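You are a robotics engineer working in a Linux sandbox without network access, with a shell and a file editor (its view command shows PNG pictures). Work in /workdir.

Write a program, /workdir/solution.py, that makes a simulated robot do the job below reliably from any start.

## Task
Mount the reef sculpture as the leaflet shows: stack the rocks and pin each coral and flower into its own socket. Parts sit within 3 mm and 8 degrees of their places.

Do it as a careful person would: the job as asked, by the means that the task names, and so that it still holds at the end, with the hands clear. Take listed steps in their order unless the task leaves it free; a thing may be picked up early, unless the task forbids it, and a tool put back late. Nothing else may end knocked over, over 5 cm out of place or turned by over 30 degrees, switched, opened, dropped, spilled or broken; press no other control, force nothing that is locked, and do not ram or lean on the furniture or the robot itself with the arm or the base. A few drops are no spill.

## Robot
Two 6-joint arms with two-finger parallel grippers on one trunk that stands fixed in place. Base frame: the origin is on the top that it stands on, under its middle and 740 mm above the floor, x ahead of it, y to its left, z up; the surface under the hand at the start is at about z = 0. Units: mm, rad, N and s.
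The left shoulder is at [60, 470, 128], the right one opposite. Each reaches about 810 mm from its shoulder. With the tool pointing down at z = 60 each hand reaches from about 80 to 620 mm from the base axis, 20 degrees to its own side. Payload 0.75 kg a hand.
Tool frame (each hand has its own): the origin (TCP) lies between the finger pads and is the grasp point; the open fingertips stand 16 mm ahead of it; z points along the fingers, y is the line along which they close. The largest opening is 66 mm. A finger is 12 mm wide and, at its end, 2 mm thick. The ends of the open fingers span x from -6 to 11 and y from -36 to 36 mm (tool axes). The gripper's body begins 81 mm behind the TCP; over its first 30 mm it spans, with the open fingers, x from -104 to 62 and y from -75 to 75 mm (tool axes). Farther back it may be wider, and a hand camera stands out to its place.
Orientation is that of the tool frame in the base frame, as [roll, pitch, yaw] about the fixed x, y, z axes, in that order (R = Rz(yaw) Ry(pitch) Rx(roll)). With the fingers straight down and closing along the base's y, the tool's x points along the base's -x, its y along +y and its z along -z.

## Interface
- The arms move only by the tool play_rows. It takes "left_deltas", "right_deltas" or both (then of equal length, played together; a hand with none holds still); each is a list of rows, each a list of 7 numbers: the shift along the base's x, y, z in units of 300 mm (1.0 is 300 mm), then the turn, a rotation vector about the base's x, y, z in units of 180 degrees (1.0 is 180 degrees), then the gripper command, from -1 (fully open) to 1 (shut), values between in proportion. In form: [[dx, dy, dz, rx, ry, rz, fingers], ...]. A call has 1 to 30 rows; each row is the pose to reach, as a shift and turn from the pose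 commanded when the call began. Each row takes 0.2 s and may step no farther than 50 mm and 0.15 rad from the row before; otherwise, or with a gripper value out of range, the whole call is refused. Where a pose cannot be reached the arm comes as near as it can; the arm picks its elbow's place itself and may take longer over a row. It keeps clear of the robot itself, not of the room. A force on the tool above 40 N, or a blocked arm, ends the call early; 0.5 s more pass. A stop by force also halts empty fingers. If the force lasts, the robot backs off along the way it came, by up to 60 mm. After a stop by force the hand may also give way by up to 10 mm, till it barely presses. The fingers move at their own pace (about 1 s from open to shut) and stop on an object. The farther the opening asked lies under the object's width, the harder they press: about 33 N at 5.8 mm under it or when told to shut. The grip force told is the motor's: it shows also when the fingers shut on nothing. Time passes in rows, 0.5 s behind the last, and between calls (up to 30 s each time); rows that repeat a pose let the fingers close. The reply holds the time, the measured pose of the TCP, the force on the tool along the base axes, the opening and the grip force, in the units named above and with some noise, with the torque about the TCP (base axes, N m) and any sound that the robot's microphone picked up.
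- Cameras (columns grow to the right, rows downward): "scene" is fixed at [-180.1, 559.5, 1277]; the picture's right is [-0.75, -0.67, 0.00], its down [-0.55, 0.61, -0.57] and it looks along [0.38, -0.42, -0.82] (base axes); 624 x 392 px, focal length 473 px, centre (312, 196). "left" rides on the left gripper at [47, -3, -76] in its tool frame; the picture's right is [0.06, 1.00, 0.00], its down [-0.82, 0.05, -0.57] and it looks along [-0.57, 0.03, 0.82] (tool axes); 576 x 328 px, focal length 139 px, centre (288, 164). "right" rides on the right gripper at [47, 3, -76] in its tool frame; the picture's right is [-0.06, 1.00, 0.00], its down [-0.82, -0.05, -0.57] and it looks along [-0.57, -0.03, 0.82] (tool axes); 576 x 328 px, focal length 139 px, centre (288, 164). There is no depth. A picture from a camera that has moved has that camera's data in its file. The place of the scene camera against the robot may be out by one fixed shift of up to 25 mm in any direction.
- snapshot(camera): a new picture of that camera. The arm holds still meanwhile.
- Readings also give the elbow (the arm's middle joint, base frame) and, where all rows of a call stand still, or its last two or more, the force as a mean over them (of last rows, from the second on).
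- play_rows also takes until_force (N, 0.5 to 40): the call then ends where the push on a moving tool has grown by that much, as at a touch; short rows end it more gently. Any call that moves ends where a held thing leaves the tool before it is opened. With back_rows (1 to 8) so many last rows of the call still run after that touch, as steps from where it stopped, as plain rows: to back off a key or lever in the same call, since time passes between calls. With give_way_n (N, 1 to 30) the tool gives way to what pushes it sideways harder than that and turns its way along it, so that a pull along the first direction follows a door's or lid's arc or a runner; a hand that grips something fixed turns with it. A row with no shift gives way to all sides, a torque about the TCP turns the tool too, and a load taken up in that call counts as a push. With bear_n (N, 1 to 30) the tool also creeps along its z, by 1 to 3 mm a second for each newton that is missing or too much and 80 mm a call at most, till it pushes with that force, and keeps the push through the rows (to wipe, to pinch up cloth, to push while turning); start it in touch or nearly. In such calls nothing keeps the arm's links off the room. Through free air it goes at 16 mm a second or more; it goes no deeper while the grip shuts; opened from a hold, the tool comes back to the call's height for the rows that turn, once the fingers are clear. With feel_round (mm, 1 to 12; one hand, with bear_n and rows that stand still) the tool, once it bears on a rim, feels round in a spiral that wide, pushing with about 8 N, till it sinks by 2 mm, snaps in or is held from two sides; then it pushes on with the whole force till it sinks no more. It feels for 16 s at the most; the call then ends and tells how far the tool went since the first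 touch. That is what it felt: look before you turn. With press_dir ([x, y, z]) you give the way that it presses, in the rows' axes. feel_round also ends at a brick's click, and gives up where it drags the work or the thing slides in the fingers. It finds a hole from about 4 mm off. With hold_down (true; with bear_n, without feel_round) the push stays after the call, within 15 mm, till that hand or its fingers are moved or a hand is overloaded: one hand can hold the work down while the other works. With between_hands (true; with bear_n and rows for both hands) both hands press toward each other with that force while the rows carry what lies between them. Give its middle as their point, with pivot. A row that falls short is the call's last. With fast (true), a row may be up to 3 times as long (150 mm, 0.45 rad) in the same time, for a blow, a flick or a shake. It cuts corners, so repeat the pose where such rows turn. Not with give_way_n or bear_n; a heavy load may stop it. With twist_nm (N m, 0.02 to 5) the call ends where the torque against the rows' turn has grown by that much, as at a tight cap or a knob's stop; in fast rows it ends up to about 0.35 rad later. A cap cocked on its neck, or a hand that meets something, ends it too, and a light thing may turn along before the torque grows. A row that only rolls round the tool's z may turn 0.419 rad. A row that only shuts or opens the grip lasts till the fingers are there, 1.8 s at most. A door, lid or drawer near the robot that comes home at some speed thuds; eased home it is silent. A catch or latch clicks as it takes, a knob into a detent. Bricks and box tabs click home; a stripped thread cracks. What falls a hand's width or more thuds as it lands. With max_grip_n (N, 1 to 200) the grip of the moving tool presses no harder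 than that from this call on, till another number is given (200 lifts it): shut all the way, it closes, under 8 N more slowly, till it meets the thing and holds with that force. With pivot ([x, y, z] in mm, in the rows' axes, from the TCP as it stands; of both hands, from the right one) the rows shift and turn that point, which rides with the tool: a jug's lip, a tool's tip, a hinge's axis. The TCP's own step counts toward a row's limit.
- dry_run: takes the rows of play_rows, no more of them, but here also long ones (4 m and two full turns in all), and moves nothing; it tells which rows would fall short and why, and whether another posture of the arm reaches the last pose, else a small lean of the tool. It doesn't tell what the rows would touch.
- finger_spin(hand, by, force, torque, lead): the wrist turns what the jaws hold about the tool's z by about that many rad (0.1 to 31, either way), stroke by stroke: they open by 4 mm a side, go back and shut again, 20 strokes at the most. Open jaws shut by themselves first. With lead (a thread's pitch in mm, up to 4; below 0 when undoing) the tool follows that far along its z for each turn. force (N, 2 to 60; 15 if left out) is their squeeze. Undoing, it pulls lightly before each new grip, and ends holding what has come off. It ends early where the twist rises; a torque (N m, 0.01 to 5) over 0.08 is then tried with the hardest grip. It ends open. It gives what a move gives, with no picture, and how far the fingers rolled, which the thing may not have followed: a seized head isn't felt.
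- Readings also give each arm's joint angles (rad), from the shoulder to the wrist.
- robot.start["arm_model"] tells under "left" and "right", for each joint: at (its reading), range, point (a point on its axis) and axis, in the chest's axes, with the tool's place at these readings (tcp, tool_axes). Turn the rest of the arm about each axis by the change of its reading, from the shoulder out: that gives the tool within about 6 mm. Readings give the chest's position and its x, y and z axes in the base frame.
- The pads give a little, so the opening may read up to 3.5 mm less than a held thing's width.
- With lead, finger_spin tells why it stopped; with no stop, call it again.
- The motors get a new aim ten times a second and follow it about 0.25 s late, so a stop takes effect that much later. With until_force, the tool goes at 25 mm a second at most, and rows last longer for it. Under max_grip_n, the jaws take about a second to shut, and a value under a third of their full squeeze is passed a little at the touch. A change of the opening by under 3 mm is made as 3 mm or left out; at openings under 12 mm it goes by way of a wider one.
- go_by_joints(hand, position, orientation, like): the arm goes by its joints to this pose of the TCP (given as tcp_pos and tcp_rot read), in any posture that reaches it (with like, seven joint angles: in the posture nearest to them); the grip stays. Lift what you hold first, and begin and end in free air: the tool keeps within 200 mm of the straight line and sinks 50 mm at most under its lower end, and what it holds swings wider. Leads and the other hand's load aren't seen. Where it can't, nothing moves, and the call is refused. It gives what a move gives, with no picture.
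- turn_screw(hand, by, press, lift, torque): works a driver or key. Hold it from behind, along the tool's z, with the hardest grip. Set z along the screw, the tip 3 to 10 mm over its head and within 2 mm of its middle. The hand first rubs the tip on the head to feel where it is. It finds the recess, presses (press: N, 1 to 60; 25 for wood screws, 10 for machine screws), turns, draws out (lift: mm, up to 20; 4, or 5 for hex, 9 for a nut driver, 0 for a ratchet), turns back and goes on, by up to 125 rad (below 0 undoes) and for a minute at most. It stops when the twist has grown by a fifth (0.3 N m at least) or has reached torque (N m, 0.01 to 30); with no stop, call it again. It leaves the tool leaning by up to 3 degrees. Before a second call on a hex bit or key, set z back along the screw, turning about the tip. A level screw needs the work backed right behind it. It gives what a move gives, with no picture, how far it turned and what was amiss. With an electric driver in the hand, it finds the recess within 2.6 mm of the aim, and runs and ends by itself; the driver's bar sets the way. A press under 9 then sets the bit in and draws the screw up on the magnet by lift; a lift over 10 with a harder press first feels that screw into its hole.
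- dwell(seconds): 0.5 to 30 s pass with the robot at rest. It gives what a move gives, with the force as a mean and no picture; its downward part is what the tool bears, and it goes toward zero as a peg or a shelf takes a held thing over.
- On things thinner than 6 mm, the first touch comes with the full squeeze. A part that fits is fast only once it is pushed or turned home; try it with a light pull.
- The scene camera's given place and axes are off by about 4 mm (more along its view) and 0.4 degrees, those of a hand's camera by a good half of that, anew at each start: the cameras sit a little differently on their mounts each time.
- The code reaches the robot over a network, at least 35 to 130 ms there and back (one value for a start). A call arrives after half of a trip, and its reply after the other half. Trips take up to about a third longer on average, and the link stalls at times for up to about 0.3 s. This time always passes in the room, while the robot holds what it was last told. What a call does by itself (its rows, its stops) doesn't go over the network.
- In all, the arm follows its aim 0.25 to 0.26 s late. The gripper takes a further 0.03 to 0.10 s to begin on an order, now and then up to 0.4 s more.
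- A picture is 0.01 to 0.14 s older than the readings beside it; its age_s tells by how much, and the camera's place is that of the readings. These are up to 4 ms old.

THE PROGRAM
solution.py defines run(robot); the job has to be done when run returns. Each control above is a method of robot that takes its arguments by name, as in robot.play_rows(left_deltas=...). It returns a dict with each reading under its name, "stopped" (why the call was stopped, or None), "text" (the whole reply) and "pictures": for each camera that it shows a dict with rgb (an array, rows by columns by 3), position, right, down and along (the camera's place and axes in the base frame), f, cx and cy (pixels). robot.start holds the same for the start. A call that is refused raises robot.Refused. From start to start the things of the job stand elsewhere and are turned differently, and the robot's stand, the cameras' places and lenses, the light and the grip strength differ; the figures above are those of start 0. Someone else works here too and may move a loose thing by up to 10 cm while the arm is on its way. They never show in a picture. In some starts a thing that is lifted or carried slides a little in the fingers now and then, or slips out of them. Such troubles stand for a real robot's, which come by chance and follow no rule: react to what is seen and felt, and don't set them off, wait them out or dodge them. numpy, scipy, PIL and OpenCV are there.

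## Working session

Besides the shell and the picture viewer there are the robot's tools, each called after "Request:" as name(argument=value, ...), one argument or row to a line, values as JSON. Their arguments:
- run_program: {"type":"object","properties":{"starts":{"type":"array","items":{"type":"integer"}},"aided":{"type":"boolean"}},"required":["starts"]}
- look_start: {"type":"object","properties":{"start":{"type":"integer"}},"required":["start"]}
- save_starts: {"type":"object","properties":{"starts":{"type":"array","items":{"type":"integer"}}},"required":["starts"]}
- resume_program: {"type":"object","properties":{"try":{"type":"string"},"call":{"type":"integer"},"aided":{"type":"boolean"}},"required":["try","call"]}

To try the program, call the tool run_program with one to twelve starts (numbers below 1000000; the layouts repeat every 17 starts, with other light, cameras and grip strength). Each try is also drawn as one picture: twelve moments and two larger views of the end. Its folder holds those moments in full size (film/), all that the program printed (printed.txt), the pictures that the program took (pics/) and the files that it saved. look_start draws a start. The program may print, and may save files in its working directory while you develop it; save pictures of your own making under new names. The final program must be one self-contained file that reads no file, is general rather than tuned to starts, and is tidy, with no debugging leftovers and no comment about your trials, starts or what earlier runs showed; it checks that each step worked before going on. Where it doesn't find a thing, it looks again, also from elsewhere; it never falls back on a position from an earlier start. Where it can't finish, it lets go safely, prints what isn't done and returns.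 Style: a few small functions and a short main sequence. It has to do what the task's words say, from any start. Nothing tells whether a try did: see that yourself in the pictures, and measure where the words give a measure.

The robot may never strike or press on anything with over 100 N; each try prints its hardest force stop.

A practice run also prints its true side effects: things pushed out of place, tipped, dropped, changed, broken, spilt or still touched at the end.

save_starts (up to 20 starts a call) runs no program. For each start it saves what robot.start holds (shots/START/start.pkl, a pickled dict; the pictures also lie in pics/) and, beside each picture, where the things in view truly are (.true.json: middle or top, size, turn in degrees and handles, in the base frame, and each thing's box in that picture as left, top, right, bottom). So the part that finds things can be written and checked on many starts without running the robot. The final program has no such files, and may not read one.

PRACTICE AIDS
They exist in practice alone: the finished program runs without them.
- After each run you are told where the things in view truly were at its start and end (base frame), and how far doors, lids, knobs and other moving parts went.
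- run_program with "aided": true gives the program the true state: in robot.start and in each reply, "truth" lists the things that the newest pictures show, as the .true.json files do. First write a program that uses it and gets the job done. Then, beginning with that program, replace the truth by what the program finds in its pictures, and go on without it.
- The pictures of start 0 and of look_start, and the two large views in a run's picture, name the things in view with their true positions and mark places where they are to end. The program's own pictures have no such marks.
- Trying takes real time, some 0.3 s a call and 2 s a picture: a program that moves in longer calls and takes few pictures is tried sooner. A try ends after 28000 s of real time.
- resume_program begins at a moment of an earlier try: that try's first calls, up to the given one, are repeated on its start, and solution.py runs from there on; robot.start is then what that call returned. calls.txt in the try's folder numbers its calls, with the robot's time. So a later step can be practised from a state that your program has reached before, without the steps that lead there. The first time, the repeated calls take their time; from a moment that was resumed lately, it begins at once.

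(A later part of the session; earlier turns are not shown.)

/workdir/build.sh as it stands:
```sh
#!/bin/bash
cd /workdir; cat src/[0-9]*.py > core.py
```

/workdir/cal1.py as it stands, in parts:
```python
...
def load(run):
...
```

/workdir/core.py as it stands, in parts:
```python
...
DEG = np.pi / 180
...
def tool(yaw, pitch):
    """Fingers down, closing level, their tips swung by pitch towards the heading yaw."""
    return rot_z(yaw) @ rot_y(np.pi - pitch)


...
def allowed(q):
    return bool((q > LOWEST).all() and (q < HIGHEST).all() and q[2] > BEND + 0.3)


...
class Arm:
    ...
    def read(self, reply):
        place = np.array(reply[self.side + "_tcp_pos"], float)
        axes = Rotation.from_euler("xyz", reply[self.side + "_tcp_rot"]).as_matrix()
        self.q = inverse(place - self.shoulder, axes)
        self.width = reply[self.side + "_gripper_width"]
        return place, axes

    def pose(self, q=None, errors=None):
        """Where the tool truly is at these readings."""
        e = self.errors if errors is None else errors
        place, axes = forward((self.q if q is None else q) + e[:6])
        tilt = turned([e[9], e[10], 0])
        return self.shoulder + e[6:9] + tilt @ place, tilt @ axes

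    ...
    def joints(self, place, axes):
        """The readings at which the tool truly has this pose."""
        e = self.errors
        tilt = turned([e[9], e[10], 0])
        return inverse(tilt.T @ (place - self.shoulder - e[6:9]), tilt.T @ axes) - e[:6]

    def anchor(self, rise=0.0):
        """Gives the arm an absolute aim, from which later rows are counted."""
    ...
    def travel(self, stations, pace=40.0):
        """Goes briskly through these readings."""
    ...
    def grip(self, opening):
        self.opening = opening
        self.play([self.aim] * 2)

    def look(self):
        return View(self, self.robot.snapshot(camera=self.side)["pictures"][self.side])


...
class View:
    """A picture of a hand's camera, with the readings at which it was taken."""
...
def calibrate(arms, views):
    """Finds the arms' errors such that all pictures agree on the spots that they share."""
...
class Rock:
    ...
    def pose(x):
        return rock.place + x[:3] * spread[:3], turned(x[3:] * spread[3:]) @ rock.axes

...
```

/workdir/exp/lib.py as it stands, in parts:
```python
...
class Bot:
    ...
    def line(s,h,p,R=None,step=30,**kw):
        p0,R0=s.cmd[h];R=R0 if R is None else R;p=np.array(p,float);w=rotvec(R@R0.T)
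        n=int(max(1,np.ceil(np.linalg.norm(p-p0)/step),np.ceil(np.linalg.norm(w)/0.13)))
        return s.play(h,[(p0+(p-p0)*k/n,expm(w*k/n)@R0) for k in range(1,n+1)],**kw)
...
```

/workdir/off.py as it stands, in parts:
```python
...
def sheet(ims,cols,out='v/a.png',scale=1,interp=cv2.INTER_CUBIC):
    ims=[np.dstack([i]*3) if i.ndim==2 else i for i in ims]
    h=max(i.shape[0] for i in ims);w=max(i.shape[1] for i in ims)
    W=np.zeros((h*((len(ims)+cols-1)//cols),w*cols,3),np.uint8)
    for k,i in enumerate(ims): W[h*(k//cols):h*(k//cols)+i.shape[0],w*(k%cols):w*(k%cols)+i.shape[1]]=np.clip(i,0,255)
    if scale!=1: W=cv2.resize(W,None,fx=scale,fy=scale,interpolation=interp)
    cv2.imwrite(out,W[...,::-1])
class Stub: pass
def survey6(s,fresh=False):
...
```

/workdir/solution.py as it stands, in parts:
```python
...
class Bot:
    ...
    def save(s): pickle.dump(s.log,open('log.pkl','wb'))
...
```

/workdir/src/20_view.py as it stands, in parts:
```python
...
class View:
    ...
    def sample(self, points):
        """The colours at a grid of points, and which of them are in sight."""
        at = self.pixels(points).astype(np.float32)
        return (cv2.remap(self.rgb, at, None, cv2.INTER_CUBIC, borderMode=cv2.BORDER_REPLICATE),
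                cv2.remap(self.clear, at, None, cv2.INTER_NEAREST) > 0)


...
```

View /workdir/start0/pics/000_scene.png

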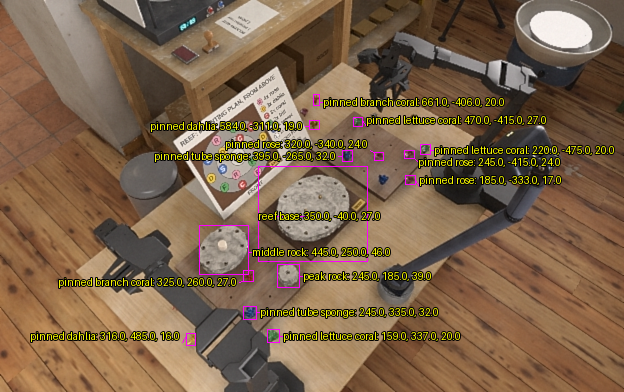

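```bash
cd /workdir; cat m7.py; cat m6.py; head -c 5000 v/truth.txt; ls runs runs/006_start0 runs/005_start3
```

```text
from off import *
import warnings;warnings.simplefilter('ignore')
ims=[]
for s in (0,2,7,9,14,15):
    arms,V,T=survey6(s);setgrey(arms,V)
    G=grid([350,0,20],600,3)[120:290];A=[]
    for v in V:
        c,seen=v.sample(G);seen&=norm(G-v.eye,axis=2)<2.2*(v.eye[2]-20)
        A.append(np.where(seen[...,None],np.dstack(chroma(c,v.arm.grey)),np.nan))
    M=np.nan_to_num(np.nanmedian(A,0))[::-1,::-1]
    ims+=[np.dstack([128+M[...,2]*128]*3),np.dstack([128+(M[...,0]*.75+M[...,1]*.66)*900]*3),np.dstack([128+(M[...,0]*.75+M[...,1]*.66-.1*M[...,2])*700]*3)]
sheet(ims,3,scale=1.3)
from off import *
for s in map(int,sys.argv[1:]):
    arms,V,T=survey6(s);t=time.time()
    for S,g,r in ((BASE_SOCKETS,[350,0,42],200),(MIDDLE_SOCKETS,[380,300,52.8],200),(np.zeros((1,3)),[380,300,57],200)):
        sc,p,yaw=best_layout(V,S,np.array(g,float),r,np.arange(-90,90,1)*DEG);p,yaw,n=fit_layout(V,S,p,yaw);print(s,round(sc,2),p-SHIFT[s],round(yaw/DEG,2),n,round(time.time()-t,1))
        if len(S)==1: continue
        R=[ring_near(V,p+rot_z(yaw)@k) for k in S];R=[r for r in R if r is not None]
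        print('   ',np.array([abs((r-p)@rot_z(yaw))[:2] for r in R]).round(1).tolist())
        E=[]
        for v in V:
            for r in R:
                d=r-v.eye
                if norm(d)<230 and -d[2]/norm(d)>.55 and v.sample(grid(r,10,2))[1].all():
                    o=ring_near([v],r);E.append(np.r_[(o-r)@rot_z(heading(d)) if o is not None else [np.nan]*3,-d[2]/norm(d)])
        E=np.array(E);m=E[:,3]<.75
        print('    n',len(E),'lost',np.isnan(E[:,0]).sum(),'oblique',np.nanmean(E[m,:2],0),np.nanstd(E[m,:2],0),'steep',np.nanmean(E[~m,:2],0),np.nanstd(E[~m,:2],0),np.nanmax(abs(E[:,:2])).round(1))
== start 0 16
   middle rock            [445.0, 250.0, 46.0] [156.0, 124.0, 51.0] -84.0 0 [20.0, 71.0] 
   peak rock              [245.0, 185.0, 39.0] [54.0, 54.0, 37.0] -90.0 0 [20.0, 57.0] 
   pinned branch coral    [325.0, 260.0, 27.0] [34.0, 34.0, 41.0] -43.0 0 [7.0, 48.0] 
   pinned branch coral    [427.0, 451.0, 20.0] [34.0, 34.0, 41.0] -103.0 180 [0.0, 41.0] 
   pinned branch coral    [661.0, -406.0, 20.0] [34.0, 34.0, 41.0] 110.0 0 [0.0, 41.0] 
   pinned dahlia          [316.0, 485.0, 16.0] [34.0, 34.0, 38.0] 0.0 90 [-4.0, 37.0] 
   pinned dahlia          [584.0, -311.0, 19.0] [34.0, 34.0, 38.0] 13.0 0 [0.0, 38.0] 
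   pinned lettuce coral   [159.0, 337.0, 20.0] [34.0, 34.0, 39.0] 156.0 0 [0.0, 39.0] 
   pinned lettuce coral   [220.0, -475.0, 20.0] [34.0, 34.0, 39.0] 76.0 0 [0.0, 39.0] 
   pinned lettuce coral   [470.0, -415.0, 27.0] [34.0, 34.0, 39.0] -58.0 0 [7.0, 46.0] 
   pinned rose            [185.0, -333.0, 17.0] [34.0, 34.0, 34.0] 77.0 0 [0.0, 34.0] 
   pinned rose            [245.0, -415.0, 24.0] [34.0, 34.0, 34.0] -121.0 0 [7.0, 41.0] 
   pinned rose            [320.0, -340.0, 24.0] [34.0, 34.0, 34.0] -27.0 0 [7.0, 41.0] 
   pinned tube sponge     [245.0, 335.0, 32.0] [34.0, 34.0, 50.0] 51.0 0 [7.0, 57.0] 
   pinned tube sponge     [395.0, -265.0, 32.0] [34.0, 34.0, 50.0] 67.0 0 [7.0, 57.0] 
   reef base              [350.0, -40.0, 27.0] [272.0, 226.0, 54.0] -90.0 0 [0.0, 54.0] 
== start 1 16
   middle rock            [445.0, 250.0, 46.0] [156.0, 124.0, 51.0] -84.0 0 [20.0, 71.0] 
   peak rock              [245.0, 185.0, 39.0] [54.0, 54.0, 37.0] -90.0 0 [20.0, 57.0] 
   pinned branch coral    [316.0, -509.0, 20.0] [34.0, 34.0, 41.0] -176.0 0 [0.0, 41.0] 
   pinned branch coral    [673.0, 212.0, 20.0] [34.0, 34.0, 41.0] 112.0 0 [0.0, 41.0] 
   pinned dahlia          [415.0, 390.0, 19.0] [34.0, 34.0, 38.0] -166.0 0 [0.0, 38.0] 
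   pinned dahlia          [470.0, -340.0, 26.0] [34.0, 34.0, 38.0] -105.0 0 [7.0, 45.0] 
   pinned dahlia          [488.0, -549.0, 19.0] [34.0, 34.0, 38.0] -77.0 0 [0.0, 38.0] 
   pinned lettuce coral   [122.0, -350.0, 20.0] [34.0, 34.0, 39.0] 167.0 0 [0.0, 39.0] 
   pinned lettuce coral   [245.0, 260.0, 27.0] [34.0, 34.0, 39.0] 98.0 0 [7.0, 46.0] 
   pinned lettuce coral   [248.0, -473.0, 20.0] [34.0, 34.0, 39.0] -75.0 0 [0.0, 39.0] 
   pinned rose            [245.0, -415.0, 24.0] [34.0, 34.0, 34.0] -121.0 0 [7.0, 41.0] 
   pinned rose            [245.0, -340.0, 24.0] [34.0, 34.0, 34.0] -168.0 0 [7.0, 41.0] 
   pinned rose            [320.0, -340.0, 24.0] [34.0, 34.0, 34.0] -27.0 0 [7.0, 41.0] 
   pinned tube sponge     [245.0, -265.0, 32.0] [34.0, 34.0, 50.0] 145.0 0 [7.0, 57.0] 
   pinned tube sponge     [609.0, -448.0, 25.0] [34.0, 34.0, 50.0] 142.0 0 [0.0, 50.0] 
   reef base              [350.0, -40.0, 27.0] [272.0, 226.0, 54.0] -90.0 0 [0.0, 54.0] 
== start 2 16
   middle rock            [445.0, 250.0, 46.0] [156.0, 124.0, 51.0] -84.0 0 [20.0, 71.0] 
   peak rock              [245.0, 185.0, 39.0] [54.0, 54.0, 37.0] -90.0 0 [20.0, 57.0] 
   pinned branch coral    [305.0, 472.0, 20.0] [34.0, 34.0, 41.0] -121.0 0 [0.0, 41.0] 
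   pinned branch coral    [328.0, -515.0, 20.0] [34.0, 34.0, 41.0] 94.0 0 [0.0, 41.0] 
   pinned branch coral    [398.0, 400.0, 10.0] [34.0, 34.0, 41.0] 171.0 66 [-19.0, 40.0] 
   pinned dahlia          [215.0, 436.0, 19.0] [34.0, 34.0, 38.0] 109.0 0 [0.0, 38.0] 
   pinned dahlia          [395.0, -340.0, 26.0] [34.0, 34.0, 38.0] 114.0 0 [7.0, 45.0] 
   pinned lettuce coral   [201.0, -512.0, 20.0] [34.0, 34.0, 39.0] 136.0 0 [0.0, 39.0] 
   pinned lettuce coral   [245.0, 260.0, 27.0] [34.0, 34.0, 39.0] 98.0 0 [7.0, 46.0] 
   pinned lettuce coral   [470.0, -415.0, 27.0] [34.0, 34.0, 39.0] -58.0 0 [7.0, 46.0] 
   pinned rose            [264.0, -552.0, 17.0] [34.0, 34.0, 34.0] 178.0 0 [0.0, 34.0] 
   pinned rose            [440.0, -548.0, 17.0] [34.0, 34.0, 34.0] -142.0 0 [0.0, 34.0] 
   pinned rose            [536.0, -542.0, 17.0] [34.0, 34.0, 34.0] -75.0 0 [0.0, 34.0] 
   pinned tube sponge     [157.0, 372.0, 25.0] [34.0, 34.0, 50.0] -156.0 0 [0.0, 50.0] 
   pinned tube sponge     [585.0, -369.0, 25.0] [34.0, 34.0, 50.0] 126.0 0 [0.0, 50.0] 
   reef base              [350.0, -40.0, 27.0] [272.0, 226.0, 54.0] -90.0 0 [0.0, 54.0] 
== start 3 16
   middle rock            [445.0, 350.0, 46.0] [156.0, 124.0, 51.0] -84.0 0 [20.0, 71.0] 
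   peak rock              [245.0, 285.0, 39.0] [54.0, 54.0, 37.0] -90.0 0 [20.0, 57.0] 
   pinned branch coral    [302.0, 587.0, 20.0] [34.0, 34.0, 41.0] -41.0 0 [0.0, 41.0] 
   pinned branch coral    [372.0, 493.0, 20.0] [34.0, 34.0, 41.0] -8.0 0 [0.0, 41.0] 
   pinned branch coral    [478.0, -443.0, 20.0] [34.0, 34.0, 41.0] 107.0 0 [0.0, 41.0] 
   pinned dahlia          [325.0, 285.0, 26.0] [34.0, 34.0, 38.0] 4.0 0 [7.0, 45.0] 
   pinned dahlia          [395.0, -240.0, 26.0] [34.0, 34.0, 38.0] 114.0 0 [7.0, 45.0] 
   pinned lettuce coral   [245.0, 360.0, 27.0] [34.0, 34.0, 39.0] 98.0 0 [7.0, 46.0] 
   pinned lettuce cruns:
002_start0
003_start0
003_start3
004_start3
005_start3
006_start0
006_start14
006_start15
006_start2
006_start7
006_start9

runs/005_start3:
calls.txt
film
film.png
log.pkl
out.txt
pics
printed.txt
solution.py

runs/006_start0:
calls.txt
film
film.png
log.pkl
out.txt
pics
printed.txt
solution.py
```

```bash
cd /workdir; export OMP_NUM_THREADS=1 OPENBLAS_NUM_THREADS=1; ./build.sh; cat > t1.py <<'E'
from off import *
arms,V,T=survey6(7)
sheet([V[i].rgb for i in (0,3,6,9,10,11,26,27)],2,scale=1.5)
E
python3 t1.py; ls runs/005_start3/pics | head -50; cat exp/e5.py
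```

```text
000_left.json
000_left.png
000_right.json
000_right.png
000_scene.json
000_scene.png
005_right.json
005_right.png
013_right.json
013_right.png
016_right.json
016_right.png
022_right.json
022_right.png
025_right.json
025_right.png
035_right.json
035_right.png
037_right.json
037_right.png
039_right.json
039_right.png
042_right.json
042_right.png
044_right.json
044_right.png
046_right.json
046_right.png
050_right.json
050_right.png
052_right.json
052_right.png
057_right.json
057_right.png
065_right.json
065_right.png
068_right.json
068_right.png
074_right.json
074_right.png
077_right.json
077_right.png
082_right.json
082_right.png
084_right.json
084_right.png
087_right.json
087_right.png
089_right.json
089_right.pngcat: exp/e5.py: No such file or directory
```

View /workdir/v/a.png

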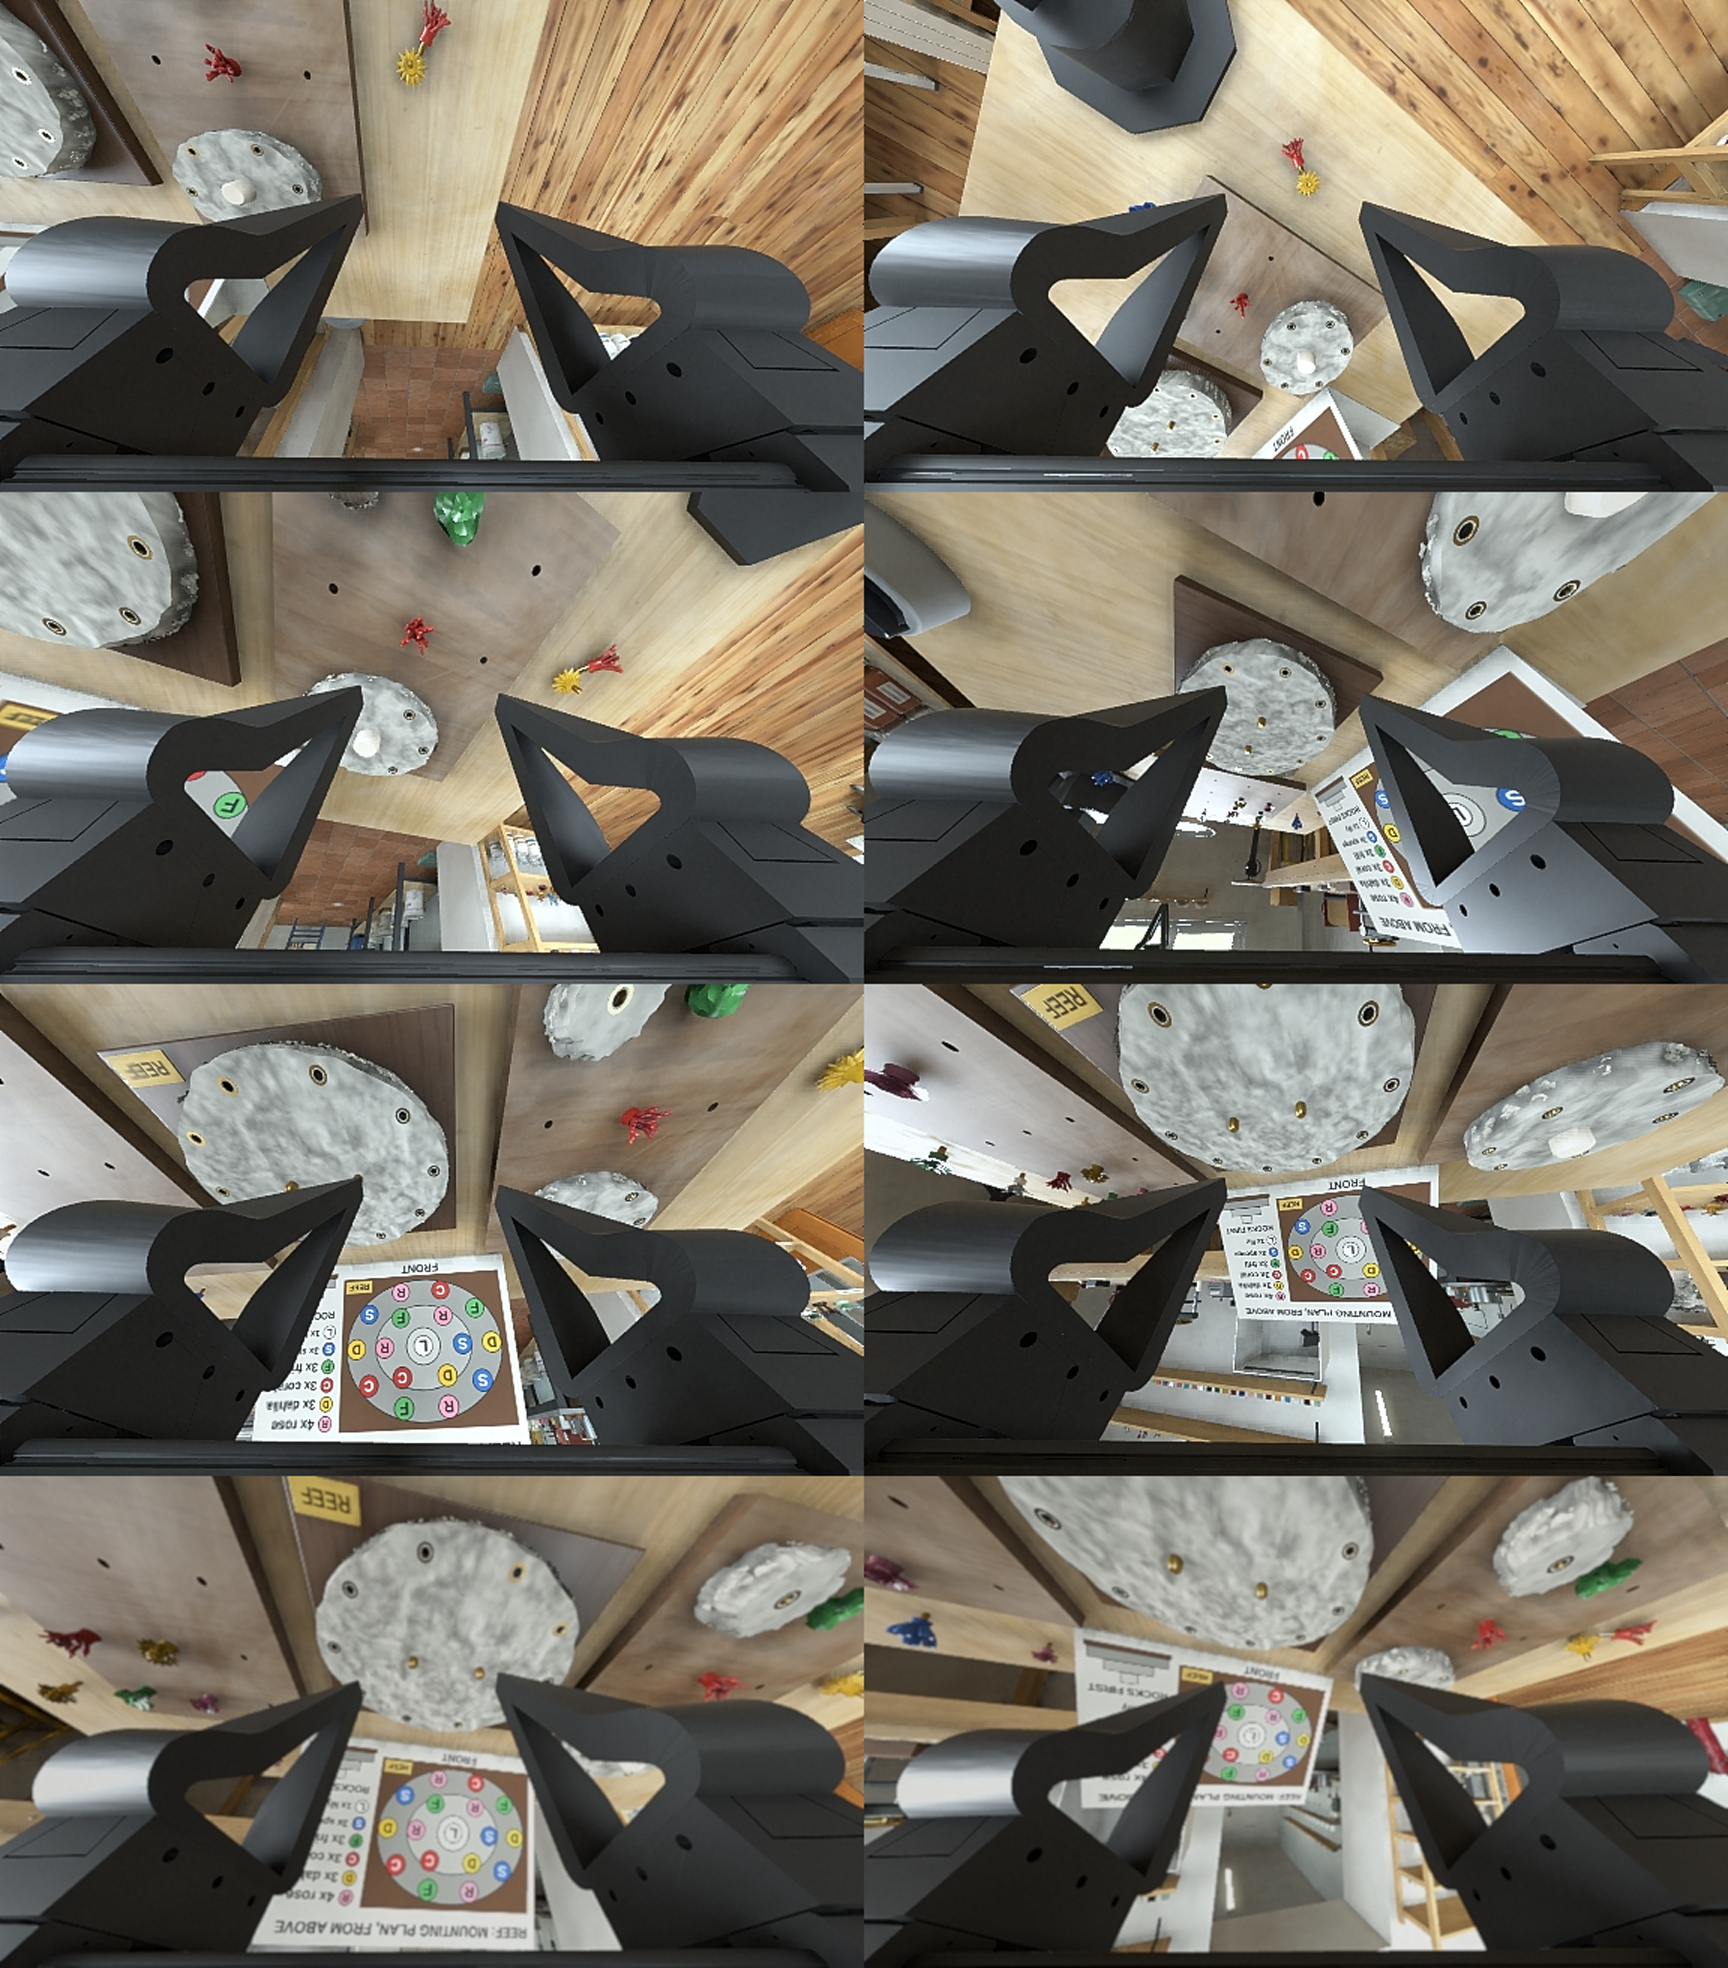

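```bash
cd /workdir; tail -45 runs/005_start3/solution.py; cat > t1.py <<'E'
from off import *
import glob
F=sorted(glob.glob('runs/005_start3/pics/0*_right.png'))[1:]
print(len(F))
sheet([cv2.imread(f)[:200,188:388,::-1] for f in F],6,scale=1.6)
E
python3 t1.py
```

```text
        p,R=fk(h,s.a(h)+s.cal[h][0]);return p+s.cal[h][1],R
    def goal(s,h,p,R): return ik(h,p-s.cal[h][1],R,s.a(h))-s.cal[h][0]
    def order(s,h,a):
        p,R=fk(h,a);return p+s.op[h],s.oR[h]@R
    def go(s,h,p,R,**kw): return s.joint(h,*s.order(h,s.goal(h,np.array(p,float),R)),**kw)
    def creep(s,h,p,R,step=4,learn=True,tag='',hold=1,**kw):
        p=np.array(p,float);a0=s.a(h);a1=s.goal(h,p,R);d=a1-a0
        s.dir[h]=dr=np.where(abs(d)>0.0007,np.sign(d),0)
        p0,R0=s.true(h);n=int(np.ceil(np.linalg.norm(p-p0)/step))
        s.play(h,[s.order(h,s.goal(h,p0+(p-p0)*k/n,R)+dr*HALF) for k in range(0 if n>1 else 1,n+1)],hold=hold,**kw)
        q,Q=s.true(h);e=q-p;w=rotvec(Q@R.T)
        if learn: s.op[h]-=0.6*e;s.oR[h]=expm(-0.6*w)@s.oR[h]
        er=rz(np.radians(radial(h,p)))
        print(tag,'creep',s.r['time'],p,'e',er.T@e,np.degrees(er.T@w),'dir',dr[:3],'F',er.T@s.r.get(h+'_mean force',s.r[h+'_ft_force']),s.r[h+'_gripper_width'],s.r[h+'_grip_force'],*[l for l in s.r['text'].split('\n') if not l.startswith(('left','right','chest','time'))])
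        return e,w
    def settle(s,h,p,R,tol=0.6,n=5,**kw):
        for k in range(n):
            e,w=s.creep(h,p,R,**kw)
            if np.linalg.norm(e)<tol and np.linalg.norm(w)<0.008: break
SOCK=np.array([[111*np.sin(k*np.pi/5)*89.5/111,111*np.cos(k*np.pi/5)] for k in range(10)])
def run(robot):
    import sys;sys.stdout=open("out.txt","w",buffering=1)
    b=Fine(robot,CAL3)
    b.line('left',[300,470,230],tool(0,0))
    h='right';PAD=np.array([0.5,0,7])
    for name,xy,H,k,off in [('dahlia',(395,-240),38,3,0),('sponge',(395,-165),50,4,1.0),('lettuce',(320,-315),39,5,2.0),('lily',(320,-165),38,6,0)]:
        print('=====',name)
        gh=(22+H)/2
        c=np.array([*xy,7+gh]);R=tool(radial(h,c),35)
        b.go(h,c-R@PAD+[0,0,70],R,g=-0.5);b.go(h,c-R@PAD-R[:,2]*30,R);b.snap(h)
        b.creep(h,c-R@PAD-R[:,2]*15,R);b.settle(h,c-R@PAD,R);b.snap(h)
        b.grip(h,0,say=True);b.snap(h)
        p,Q=b.true(h);tip=Q.T@(np.array([*xy,7])-p);tip[1]=0;ax=Q.T@[0,0,1];print('tip',tip,ax)
        for dz in (4,8,14,24): b.creep(h,p+[0,0,dz],Q,learn=False,tag='lift')
        b.snap(h);b.by(h,[0,0,70])
        t=np.array([*(SOCK[k]+[350,60]),43]);R=tool(radial(h,t),0)@tool(0,0).T@rz(-np.radians(radial(h,c)))@Q
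        t=t+rz(np.radians(radial(h,t)))@[0,off,0]
        b.go(h,t-R@tip+[0,0,45],R);b.snap(h)
        b.creep(h,t-R@tip+[0,0,20],R);b.creep(h,t-R@tip+[0,0,10],R);b.settle(h,t-R@tip+[0,0,4],R);b.snap(h)
        for dz in (0,-4,-8,-13,-19):
            b.creep(h,t-R@tip+[0,0,dz],R,learn=False,tag='in');b.snap(h)
        b.creep(h,*b.true(h),learn=False) if 0 else None
        b.play(h,[b.order(h,b.a(h))]);b.grip(h,45,say=True);b.snap(h)
        p,R=b.true(h);b.creep(h,p-R[:,2]*25,R,learn=False,step=8);b.snap(h);b.by(h,[0,0,60])
    b.save()
26
```

View /workdir/v/a.png

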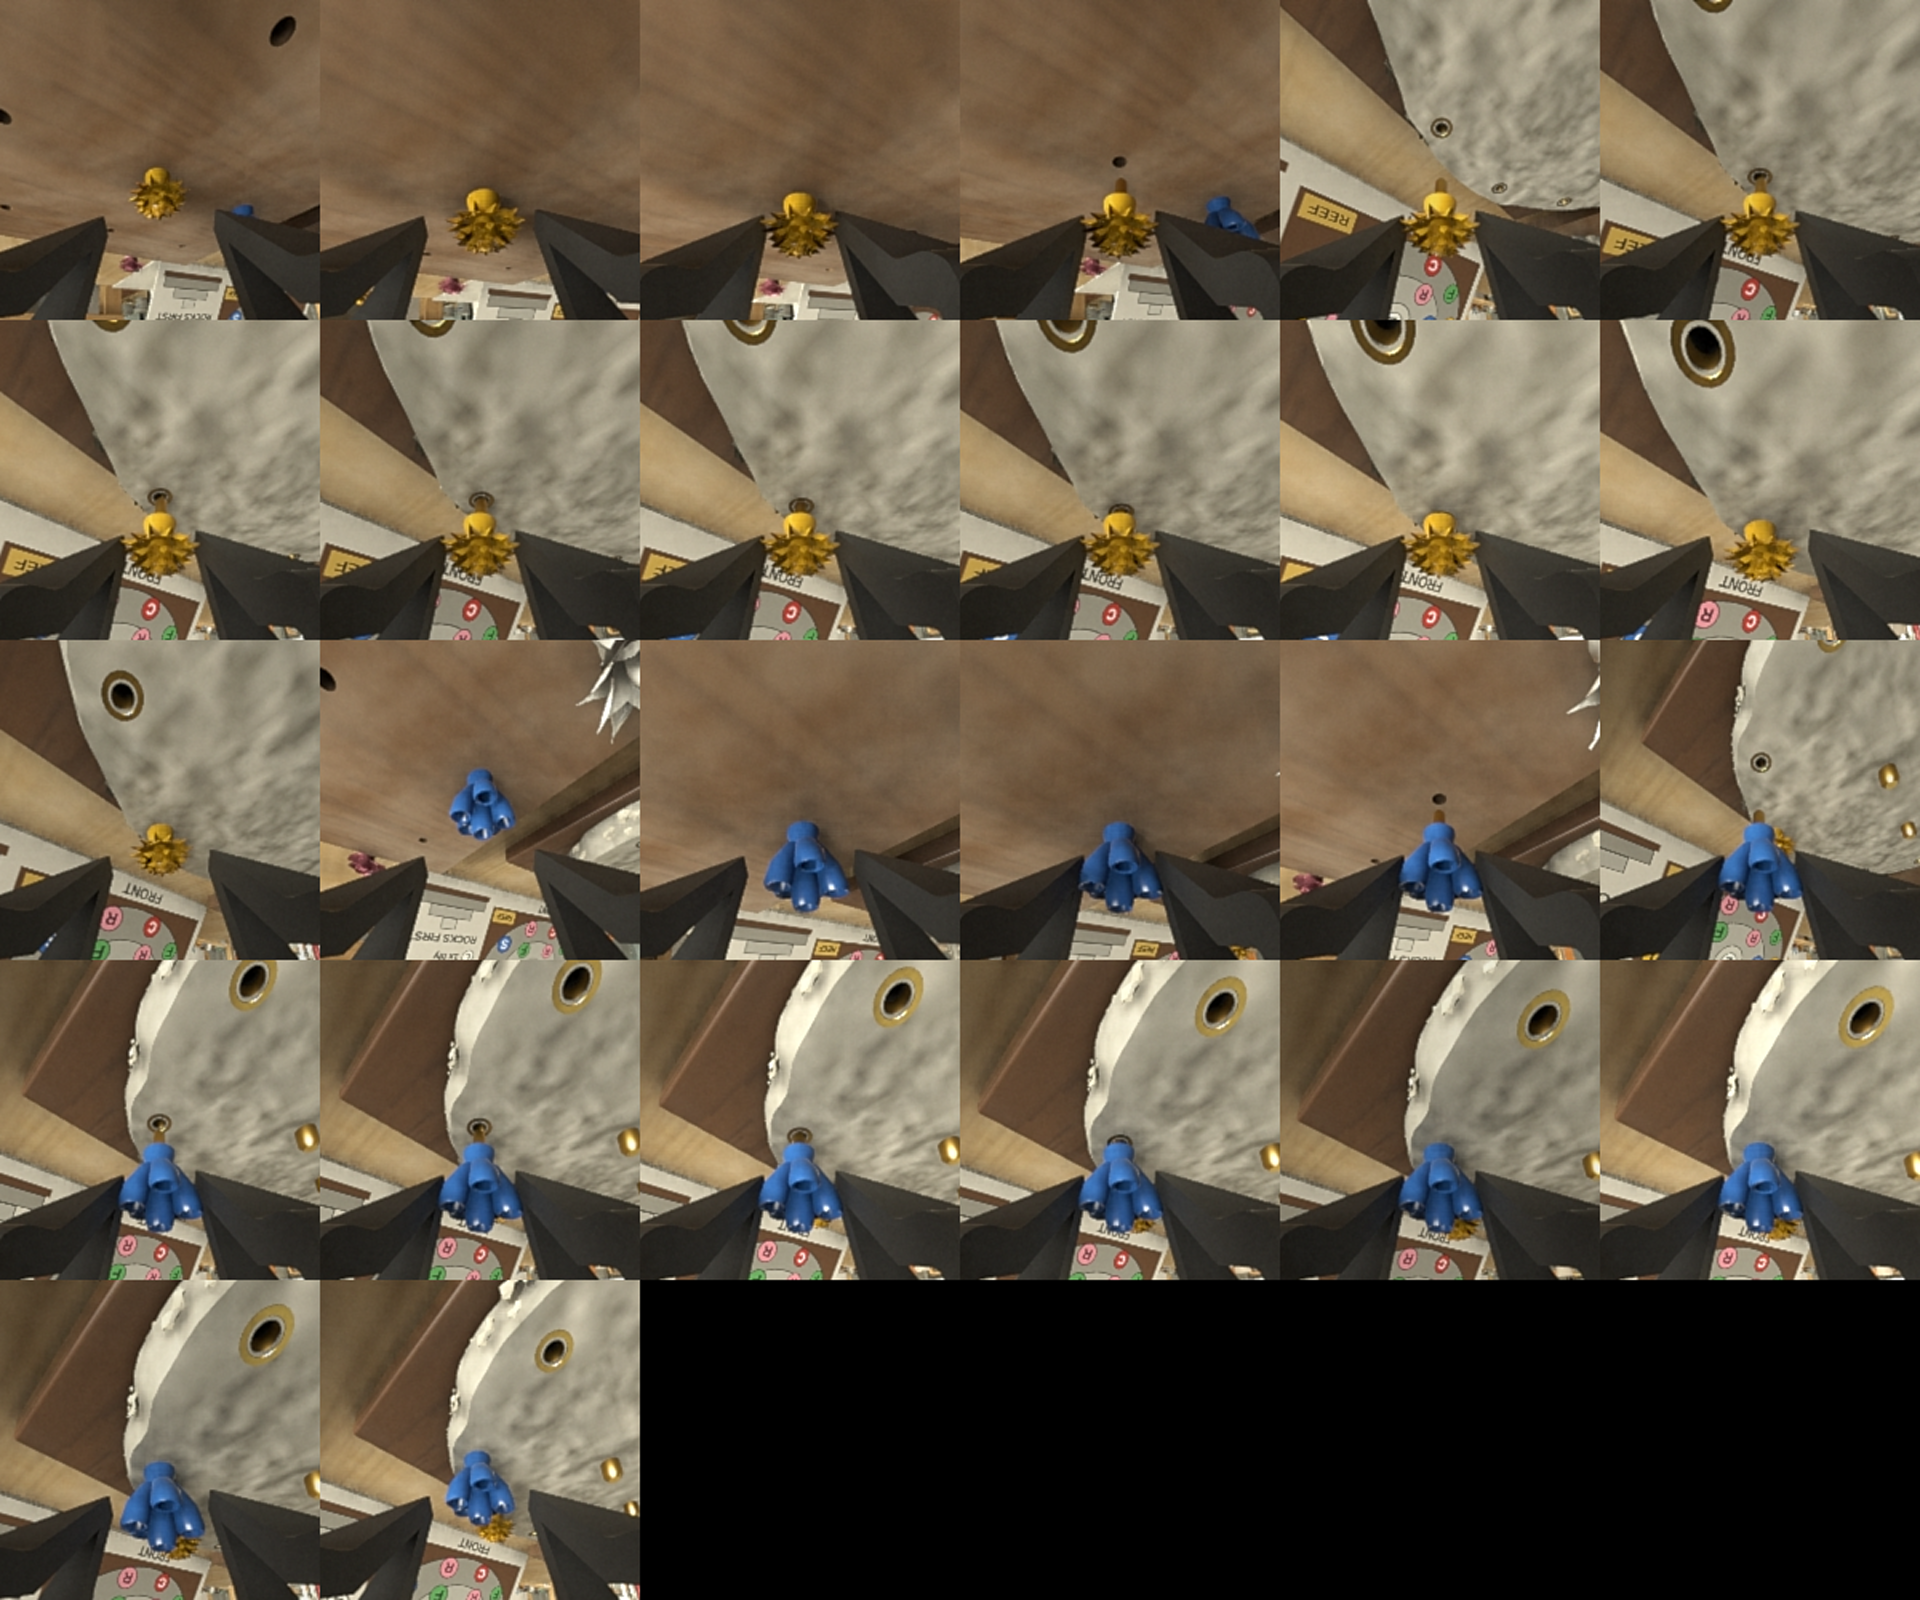

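```bash
cd /workdir; mkdir -p logs; cat > exp/wrap.py <<'E'


# ---- development wrapper
import pickle, sys, os, time as _time, traceback
np.set_printoptions(precision=1, suppress=True, linewidth=200)
class Log:
    now = 0.0
    count = 0
    def __init__(s, robot):
        s.r = robot; s.Refused = robot.Refused; s.start = robot.start
        s.f = open("log.pkl", "wb"); s.put("start", {}, robot.start)
    def put(s, name, kw, reply):
        r = dict(reply)
        r["pictures"] = {k: {**p, "rgb": cv2.imencode(".png", np.ascontiguousarray(p["rgb"], np.uint8))[1]} for k, p in (r.get("pictures") or {}).items()}
        pickle.dump((name, kw, r), s.f); s.f.flush()
    def __getattr__(s, name):
        def f(**kw):
            Log.count += 1
            try: r = getattr(s.r, name)(**kw)
            except s.Refused as e:
                s.put(name, kw, {"refused": str(e)}); raise
            Log.now = r.get("time", Log.now); s.put(name, kw, r); return r
        return f
def note(*a):
    print(f"[{Log.count} {Log.now:.0f}s]", *[round(float(x), 2) if isinstance(x, (float, np.floating)) else x for x in a])
_run = run
def run(robot):
    old = sys.stdout; sys.stdout = open("out.txt", "w", buffering=1)
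    try: _run(Log(robot))
    except Exception: traceback.print_exc(file=sys.stdout)
    sys.stdout = old
    print("".join(open("out.txt").readlines()[-3:])[-400:])
E
cat > exp/e7.py <<'E'

SURVEY=[(400,470,230,0,0),(470,430,220,-10,28),(420,400,210,-70,15),(300,420,200,60,-15),(270,330,190,130,0),(230,260,190,40,-25),
 (330,270,170,-20,5),(420,250,180,85,0),(430,230,200,20,30),(340,120,170,70,20),(300,60,170,10,12),(280,0,190,20,40),(380,40,180,100,15),(250,130,150,50,0),(380,150,170,110,35),(400,330,170,-45,35)]
def go(a,p,R):
    q=a.joints(np.array(p,float),R);note(a.side,p,q,allowed(q));a.travel([q]);note('   ',a.pose()[0]-p)
def run(robot):
    arms=L,R=[Arm(robot,h) for h in ('left','right')];V=[]
    for a in arms: a.anchor();go(a,[300,470*a.sign,260],tool(0,0))
    for a in arms:
        for x,y,z,yaw,pitch in SURVEY:
            go(a,[x,a.sign*y,z],tool(-a.sign*yaw*DEG,pitch*DEG));V.append(a.look())
        go(a,[300,470*a.sign,260],tool(0,0))
    calibrate(arms,V);np.save('cal.npy',[a.errors for a in arms])
    note(robot.dry_run(left_deltas=[[0,0,-.1,0,0,0,-1],[2,0,-.1,0,0,0,-1]]))
    go(R,[330,-30,150],tool(90*DEG,0))
    go(L,[330,200,260],tool(-90*DEG,30*DEG))
    for p,pitch in (([330,110,190],80),([330,120,270],80)):
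        go(L,p,tool(-90*DEG,pitch*DEG))
        for yaw in (0,45,90,135,180,-90):
            go(R,[330,-30,150],tool(yaw*DEG,0));L.look()
        go(R,[330,-30,150],tool(0,0));R.grip(32)
        for yaw in (0,90):
            go(R,[330,-30,150],tool(yaw*DEG,0));L.look()
        R.grip(66)
    go(L,[330,250,280],tool(-90*DEG,70*DEG));L.look();robot.snapshot(camera='scene')
    go(R,[330,-30,150],tool(0,0));L.look()
E
cat core.py exp/e7.py exp/wrap.py > solution.py
cat >> off.py <<'E'
def readlog(d):
    f=open(f'runs/{d}/log.pkl','rb');L=[]
    while True:
        try: e=pickle.load(f)
        except Exception: return L
        L.append(e)
def pics(r):
    return {**r,'pictures':{k:{**p,'rgb':cv2.imdecode(p['rgb'],-1)} for k,p in (r.get('pictures') or {}).items()}}
def logviews(d,cal=None):
    L=readlog(d);r=Stub();r.start=pics(L[0][2]);arms=[Arm(r,h) for h in ('left','right')];V={}
    for a,e in zip(arms,np.load(f'runs/{d}/cal.npy') if cal is None else cal): a.errors=e
    for k,(n,kw,rep) in enumerate(L):
        if 'left_tcp_pos' in rep:
            for a in arms: a.read(rep)
        if n=='snapshot' and kw['camera']!='scene':
            V[k]=View(arms[kw['camera']=='right'],pics(rep)['pictures'][kw['camera']]);V[k].poses=[(*a.pose(),a.width,a.q) for a in arms];V[k].truth=rep.get('truth')
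    return arms,V,L
E
```

```text
(no output)
```

Request:
run_program(
  starts=[3],
  aided=true,
)

```text
start 3: the program ran to its end; ended at 195 s after 120 calls; force stops 0; side effects: none; picture: runs/007_start3/film.png
truly, at the start (base frame, mm): reef base middle [350.0, 60.0, 27.0], turned -90.0 degrees; middle rock middle [445.0, 350.0, 46.0], turned -84.0 degrees; peak rock middle [245.0, 285.0, 39.0], turned -90.0 degrees; pinned rose middle [70.0, -265.0, 17.0], turned 145.0 degrees; pinned tube sponge middle [245.0, 435.0, 32.0], turned 51.0 degrees; pinned dahlia middle [395.0, -240.0, 26.0], turned 114.0 degrees; pinned branch coral middle [372.0, 493.0, 20.0], turned -8.0 degrees; pinned lettuce coral middle [490.0, -373.0, 20.0], turned -129.0 degrees; pinned rose middle [529.0, -194.0, 17.0], turned 97.0 degrees; pinned tube sponge middle [395.0, -165.0, 32.0], turned 67.0 degrees; pinned dahlia middle [325.0, 285.0, 26.0], turned 4.0 degrees; pinned lettuce coral middle [245.0, 360.0, 27.0], turned 98.0 degrees; pinned branch coral middle [478.0, -443.0, 20.0], turned 107.0 degrees; pinned lettuce coral middle [320.0, -315.0, 27.0], turned 20.0 degrees; pinned rose middle [189.0, -247.0, 17.0], turned -55.0 degrees; pinned branch coral middle [302.0, 587.0, 20.0], turned -41.0 degrees
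truly, at the end (base frame, mm): reef base middle [350.0, 60.0, 27.0], turned -90.0 degrees; middle rock middle [445.0, 350.0, 46.0], turned -84.0 degrees; peak rock middle [245.0, 285.0, 39.0], turned -90.0 degrees; pinned rose middle [70.0, -265.0, 17.0], turned 145.0 degrees; pinned tube sponge middle [245.0, 435.0, 32.0], turned 51.0 degrees; pinned dahlia middle [395.0, -240.0, 26.0], turned 114.0 degrees; pinned branch coral middle [372.0, 493.0, 20.0], turned -8.0 degrees; pinned lettuce coral middle [490.0, -373.0, 20.0], turned -129.0 degrees; pinned rose middle [529.0, -194.0, 17.0], turned 97.0 degrees; pinned tube sponge middle [395.0, -165.0, 32.0], turned 67.0 degrees; pinned dahlia middle [325.0, 285.0, 26.0], turned 4.0 degrees; pinned lettuce coral middle [245.0, 360.0, 27.0], turned 98.0 degrees; pinned branch coral middle [478.0, -443.0, 20.0], turned 107.0 degrees; pinned lettuce coral middle [320.0, -315.0, 27.0], turned 20.0 degrees; pinned rose middle [189.0, -247.0, 17.0], turned -55.0 degrees; pinned branch coral middle [302.0, 587.0, 20.0], turned -41.0 degrees
[116 191s]     [ 0.7 -1.7 -0.8]
[118 191s] right [330, -30, 150] [1.  0.6 1.  0.  1.6 1.1] True
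[119 195s]     [-0.   0.2  0.3]
```

```bash
cd /workdir; export OMP_NUM_THREADS=1 OPENBLAS_NUM_THREADS=1; grep -v True runs/007_start3/out.txt | cut -c1-700 | awk 'NR%3==0 || length>60' | head -40; cat > t1.py <<'E'
from off import *
arms,V,L=logviews('007_start3')
K=list(V)[32:];ims=[]
for k in K:
    v=V[k];p,R,w,q=v.poses[1]
    # virtual orthographic patch through the right TCP, facing the camera (plane x-z of base)
    zz,xx=np.meshgrid(np.arange(200,-40,-.5),np.arange(-130,130,.5),indexing='ij')
    P=p+np.dstack([xx,0*xx,zz]);im=v.sample(P)[0].copy()
    im=np.clip((im/255.)**.6*255,0,255).astype(np.uint8)
    for t in range(-120,130,20): cv2.line(im,(260+2*t,0),(260+2*t,6),(255,0,0))
    for t in range(-40,200,20): cv2.line(im,(0,400-2*t),(6,400-2*t),(255,0,0))
    cv2.circle(im,(260,400),2,(255,0,0))
    ims.append(im)
sheet(ims[:16],4)
E
python3 t1.py
```

```text
[5 9s]     [-4.  -1.4  0.6]
[11 18s]     [1.4 0.1 0.7]
[17 28s]     [ 0.  -3.7 -0.2]
[23 37s]     [-0.3  2.7  0.9]
[29 45s]     [-1.4  1.4  1.1]
[35 56s]     [ 1.7 -1.2 -2.6]
[40 62s]     [ 3.4 -0.5  0.1]
[46 73s]     [ 4.  -0.3  1.6]
[52 83s]     [-2.7  0.4 -0.7]
[58 91s]     [ 0.1 -2.3  0.9]
[64 100s]     [ 1.1  1.1 -3.1]
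[70 111s]     [-2.1  0.2 -4.2]
[71 111s] {'stopped': None, 'text': 'left hand would fall short: row 2 (row 2: the arm is stretched; short by 312.0 mm and 0.0 rad; no clear posture reaches the last pose from here)', 'left hand would fall short': 'row 2 (row 2: the arm is stretched; short by 312.0 mm and 0.0 rad; no clear posture reaches the last pose from here)', 'truth': [{'name': 'reef base', 'centre': [350.0, 60.0, 27.0], 'size': [272.0, 226.0, 54.0], 'yaw': -90.0, 'tilt': 0, 'foot_top_z': [0.0, 54.0]}, {'name': 'middle rock', 'centre': [445.0, 350.0, 46.0], 'size': [156.0, 124.0, 51.0], 'yaw': -84.0, 'tilt': 0, 'foot_top_z': [20.0, 71.0]}, {'name': 'peak rock', 'centre': [245.0, 285.0, 39.0], 'size': [54.0, 54.0, 37.0]
[73 122s]     [-1.2  4.2 -1.8]
[77 130s]     [ 0.1 -0.3  1.7]
[83 137s]     [ 0.3 -0.1  1.1]
[90 152s]     [-0.2  0.2  0.3]
[96 161s]     [ 0.4 -0.2  0.9]
[102 168s]     [-0.  -0.5 -0.8]
[109 182s]     [-0.2 -0.7 -0. ]
[116 191s]     [ 0.7 -1.7 -0.8]
```

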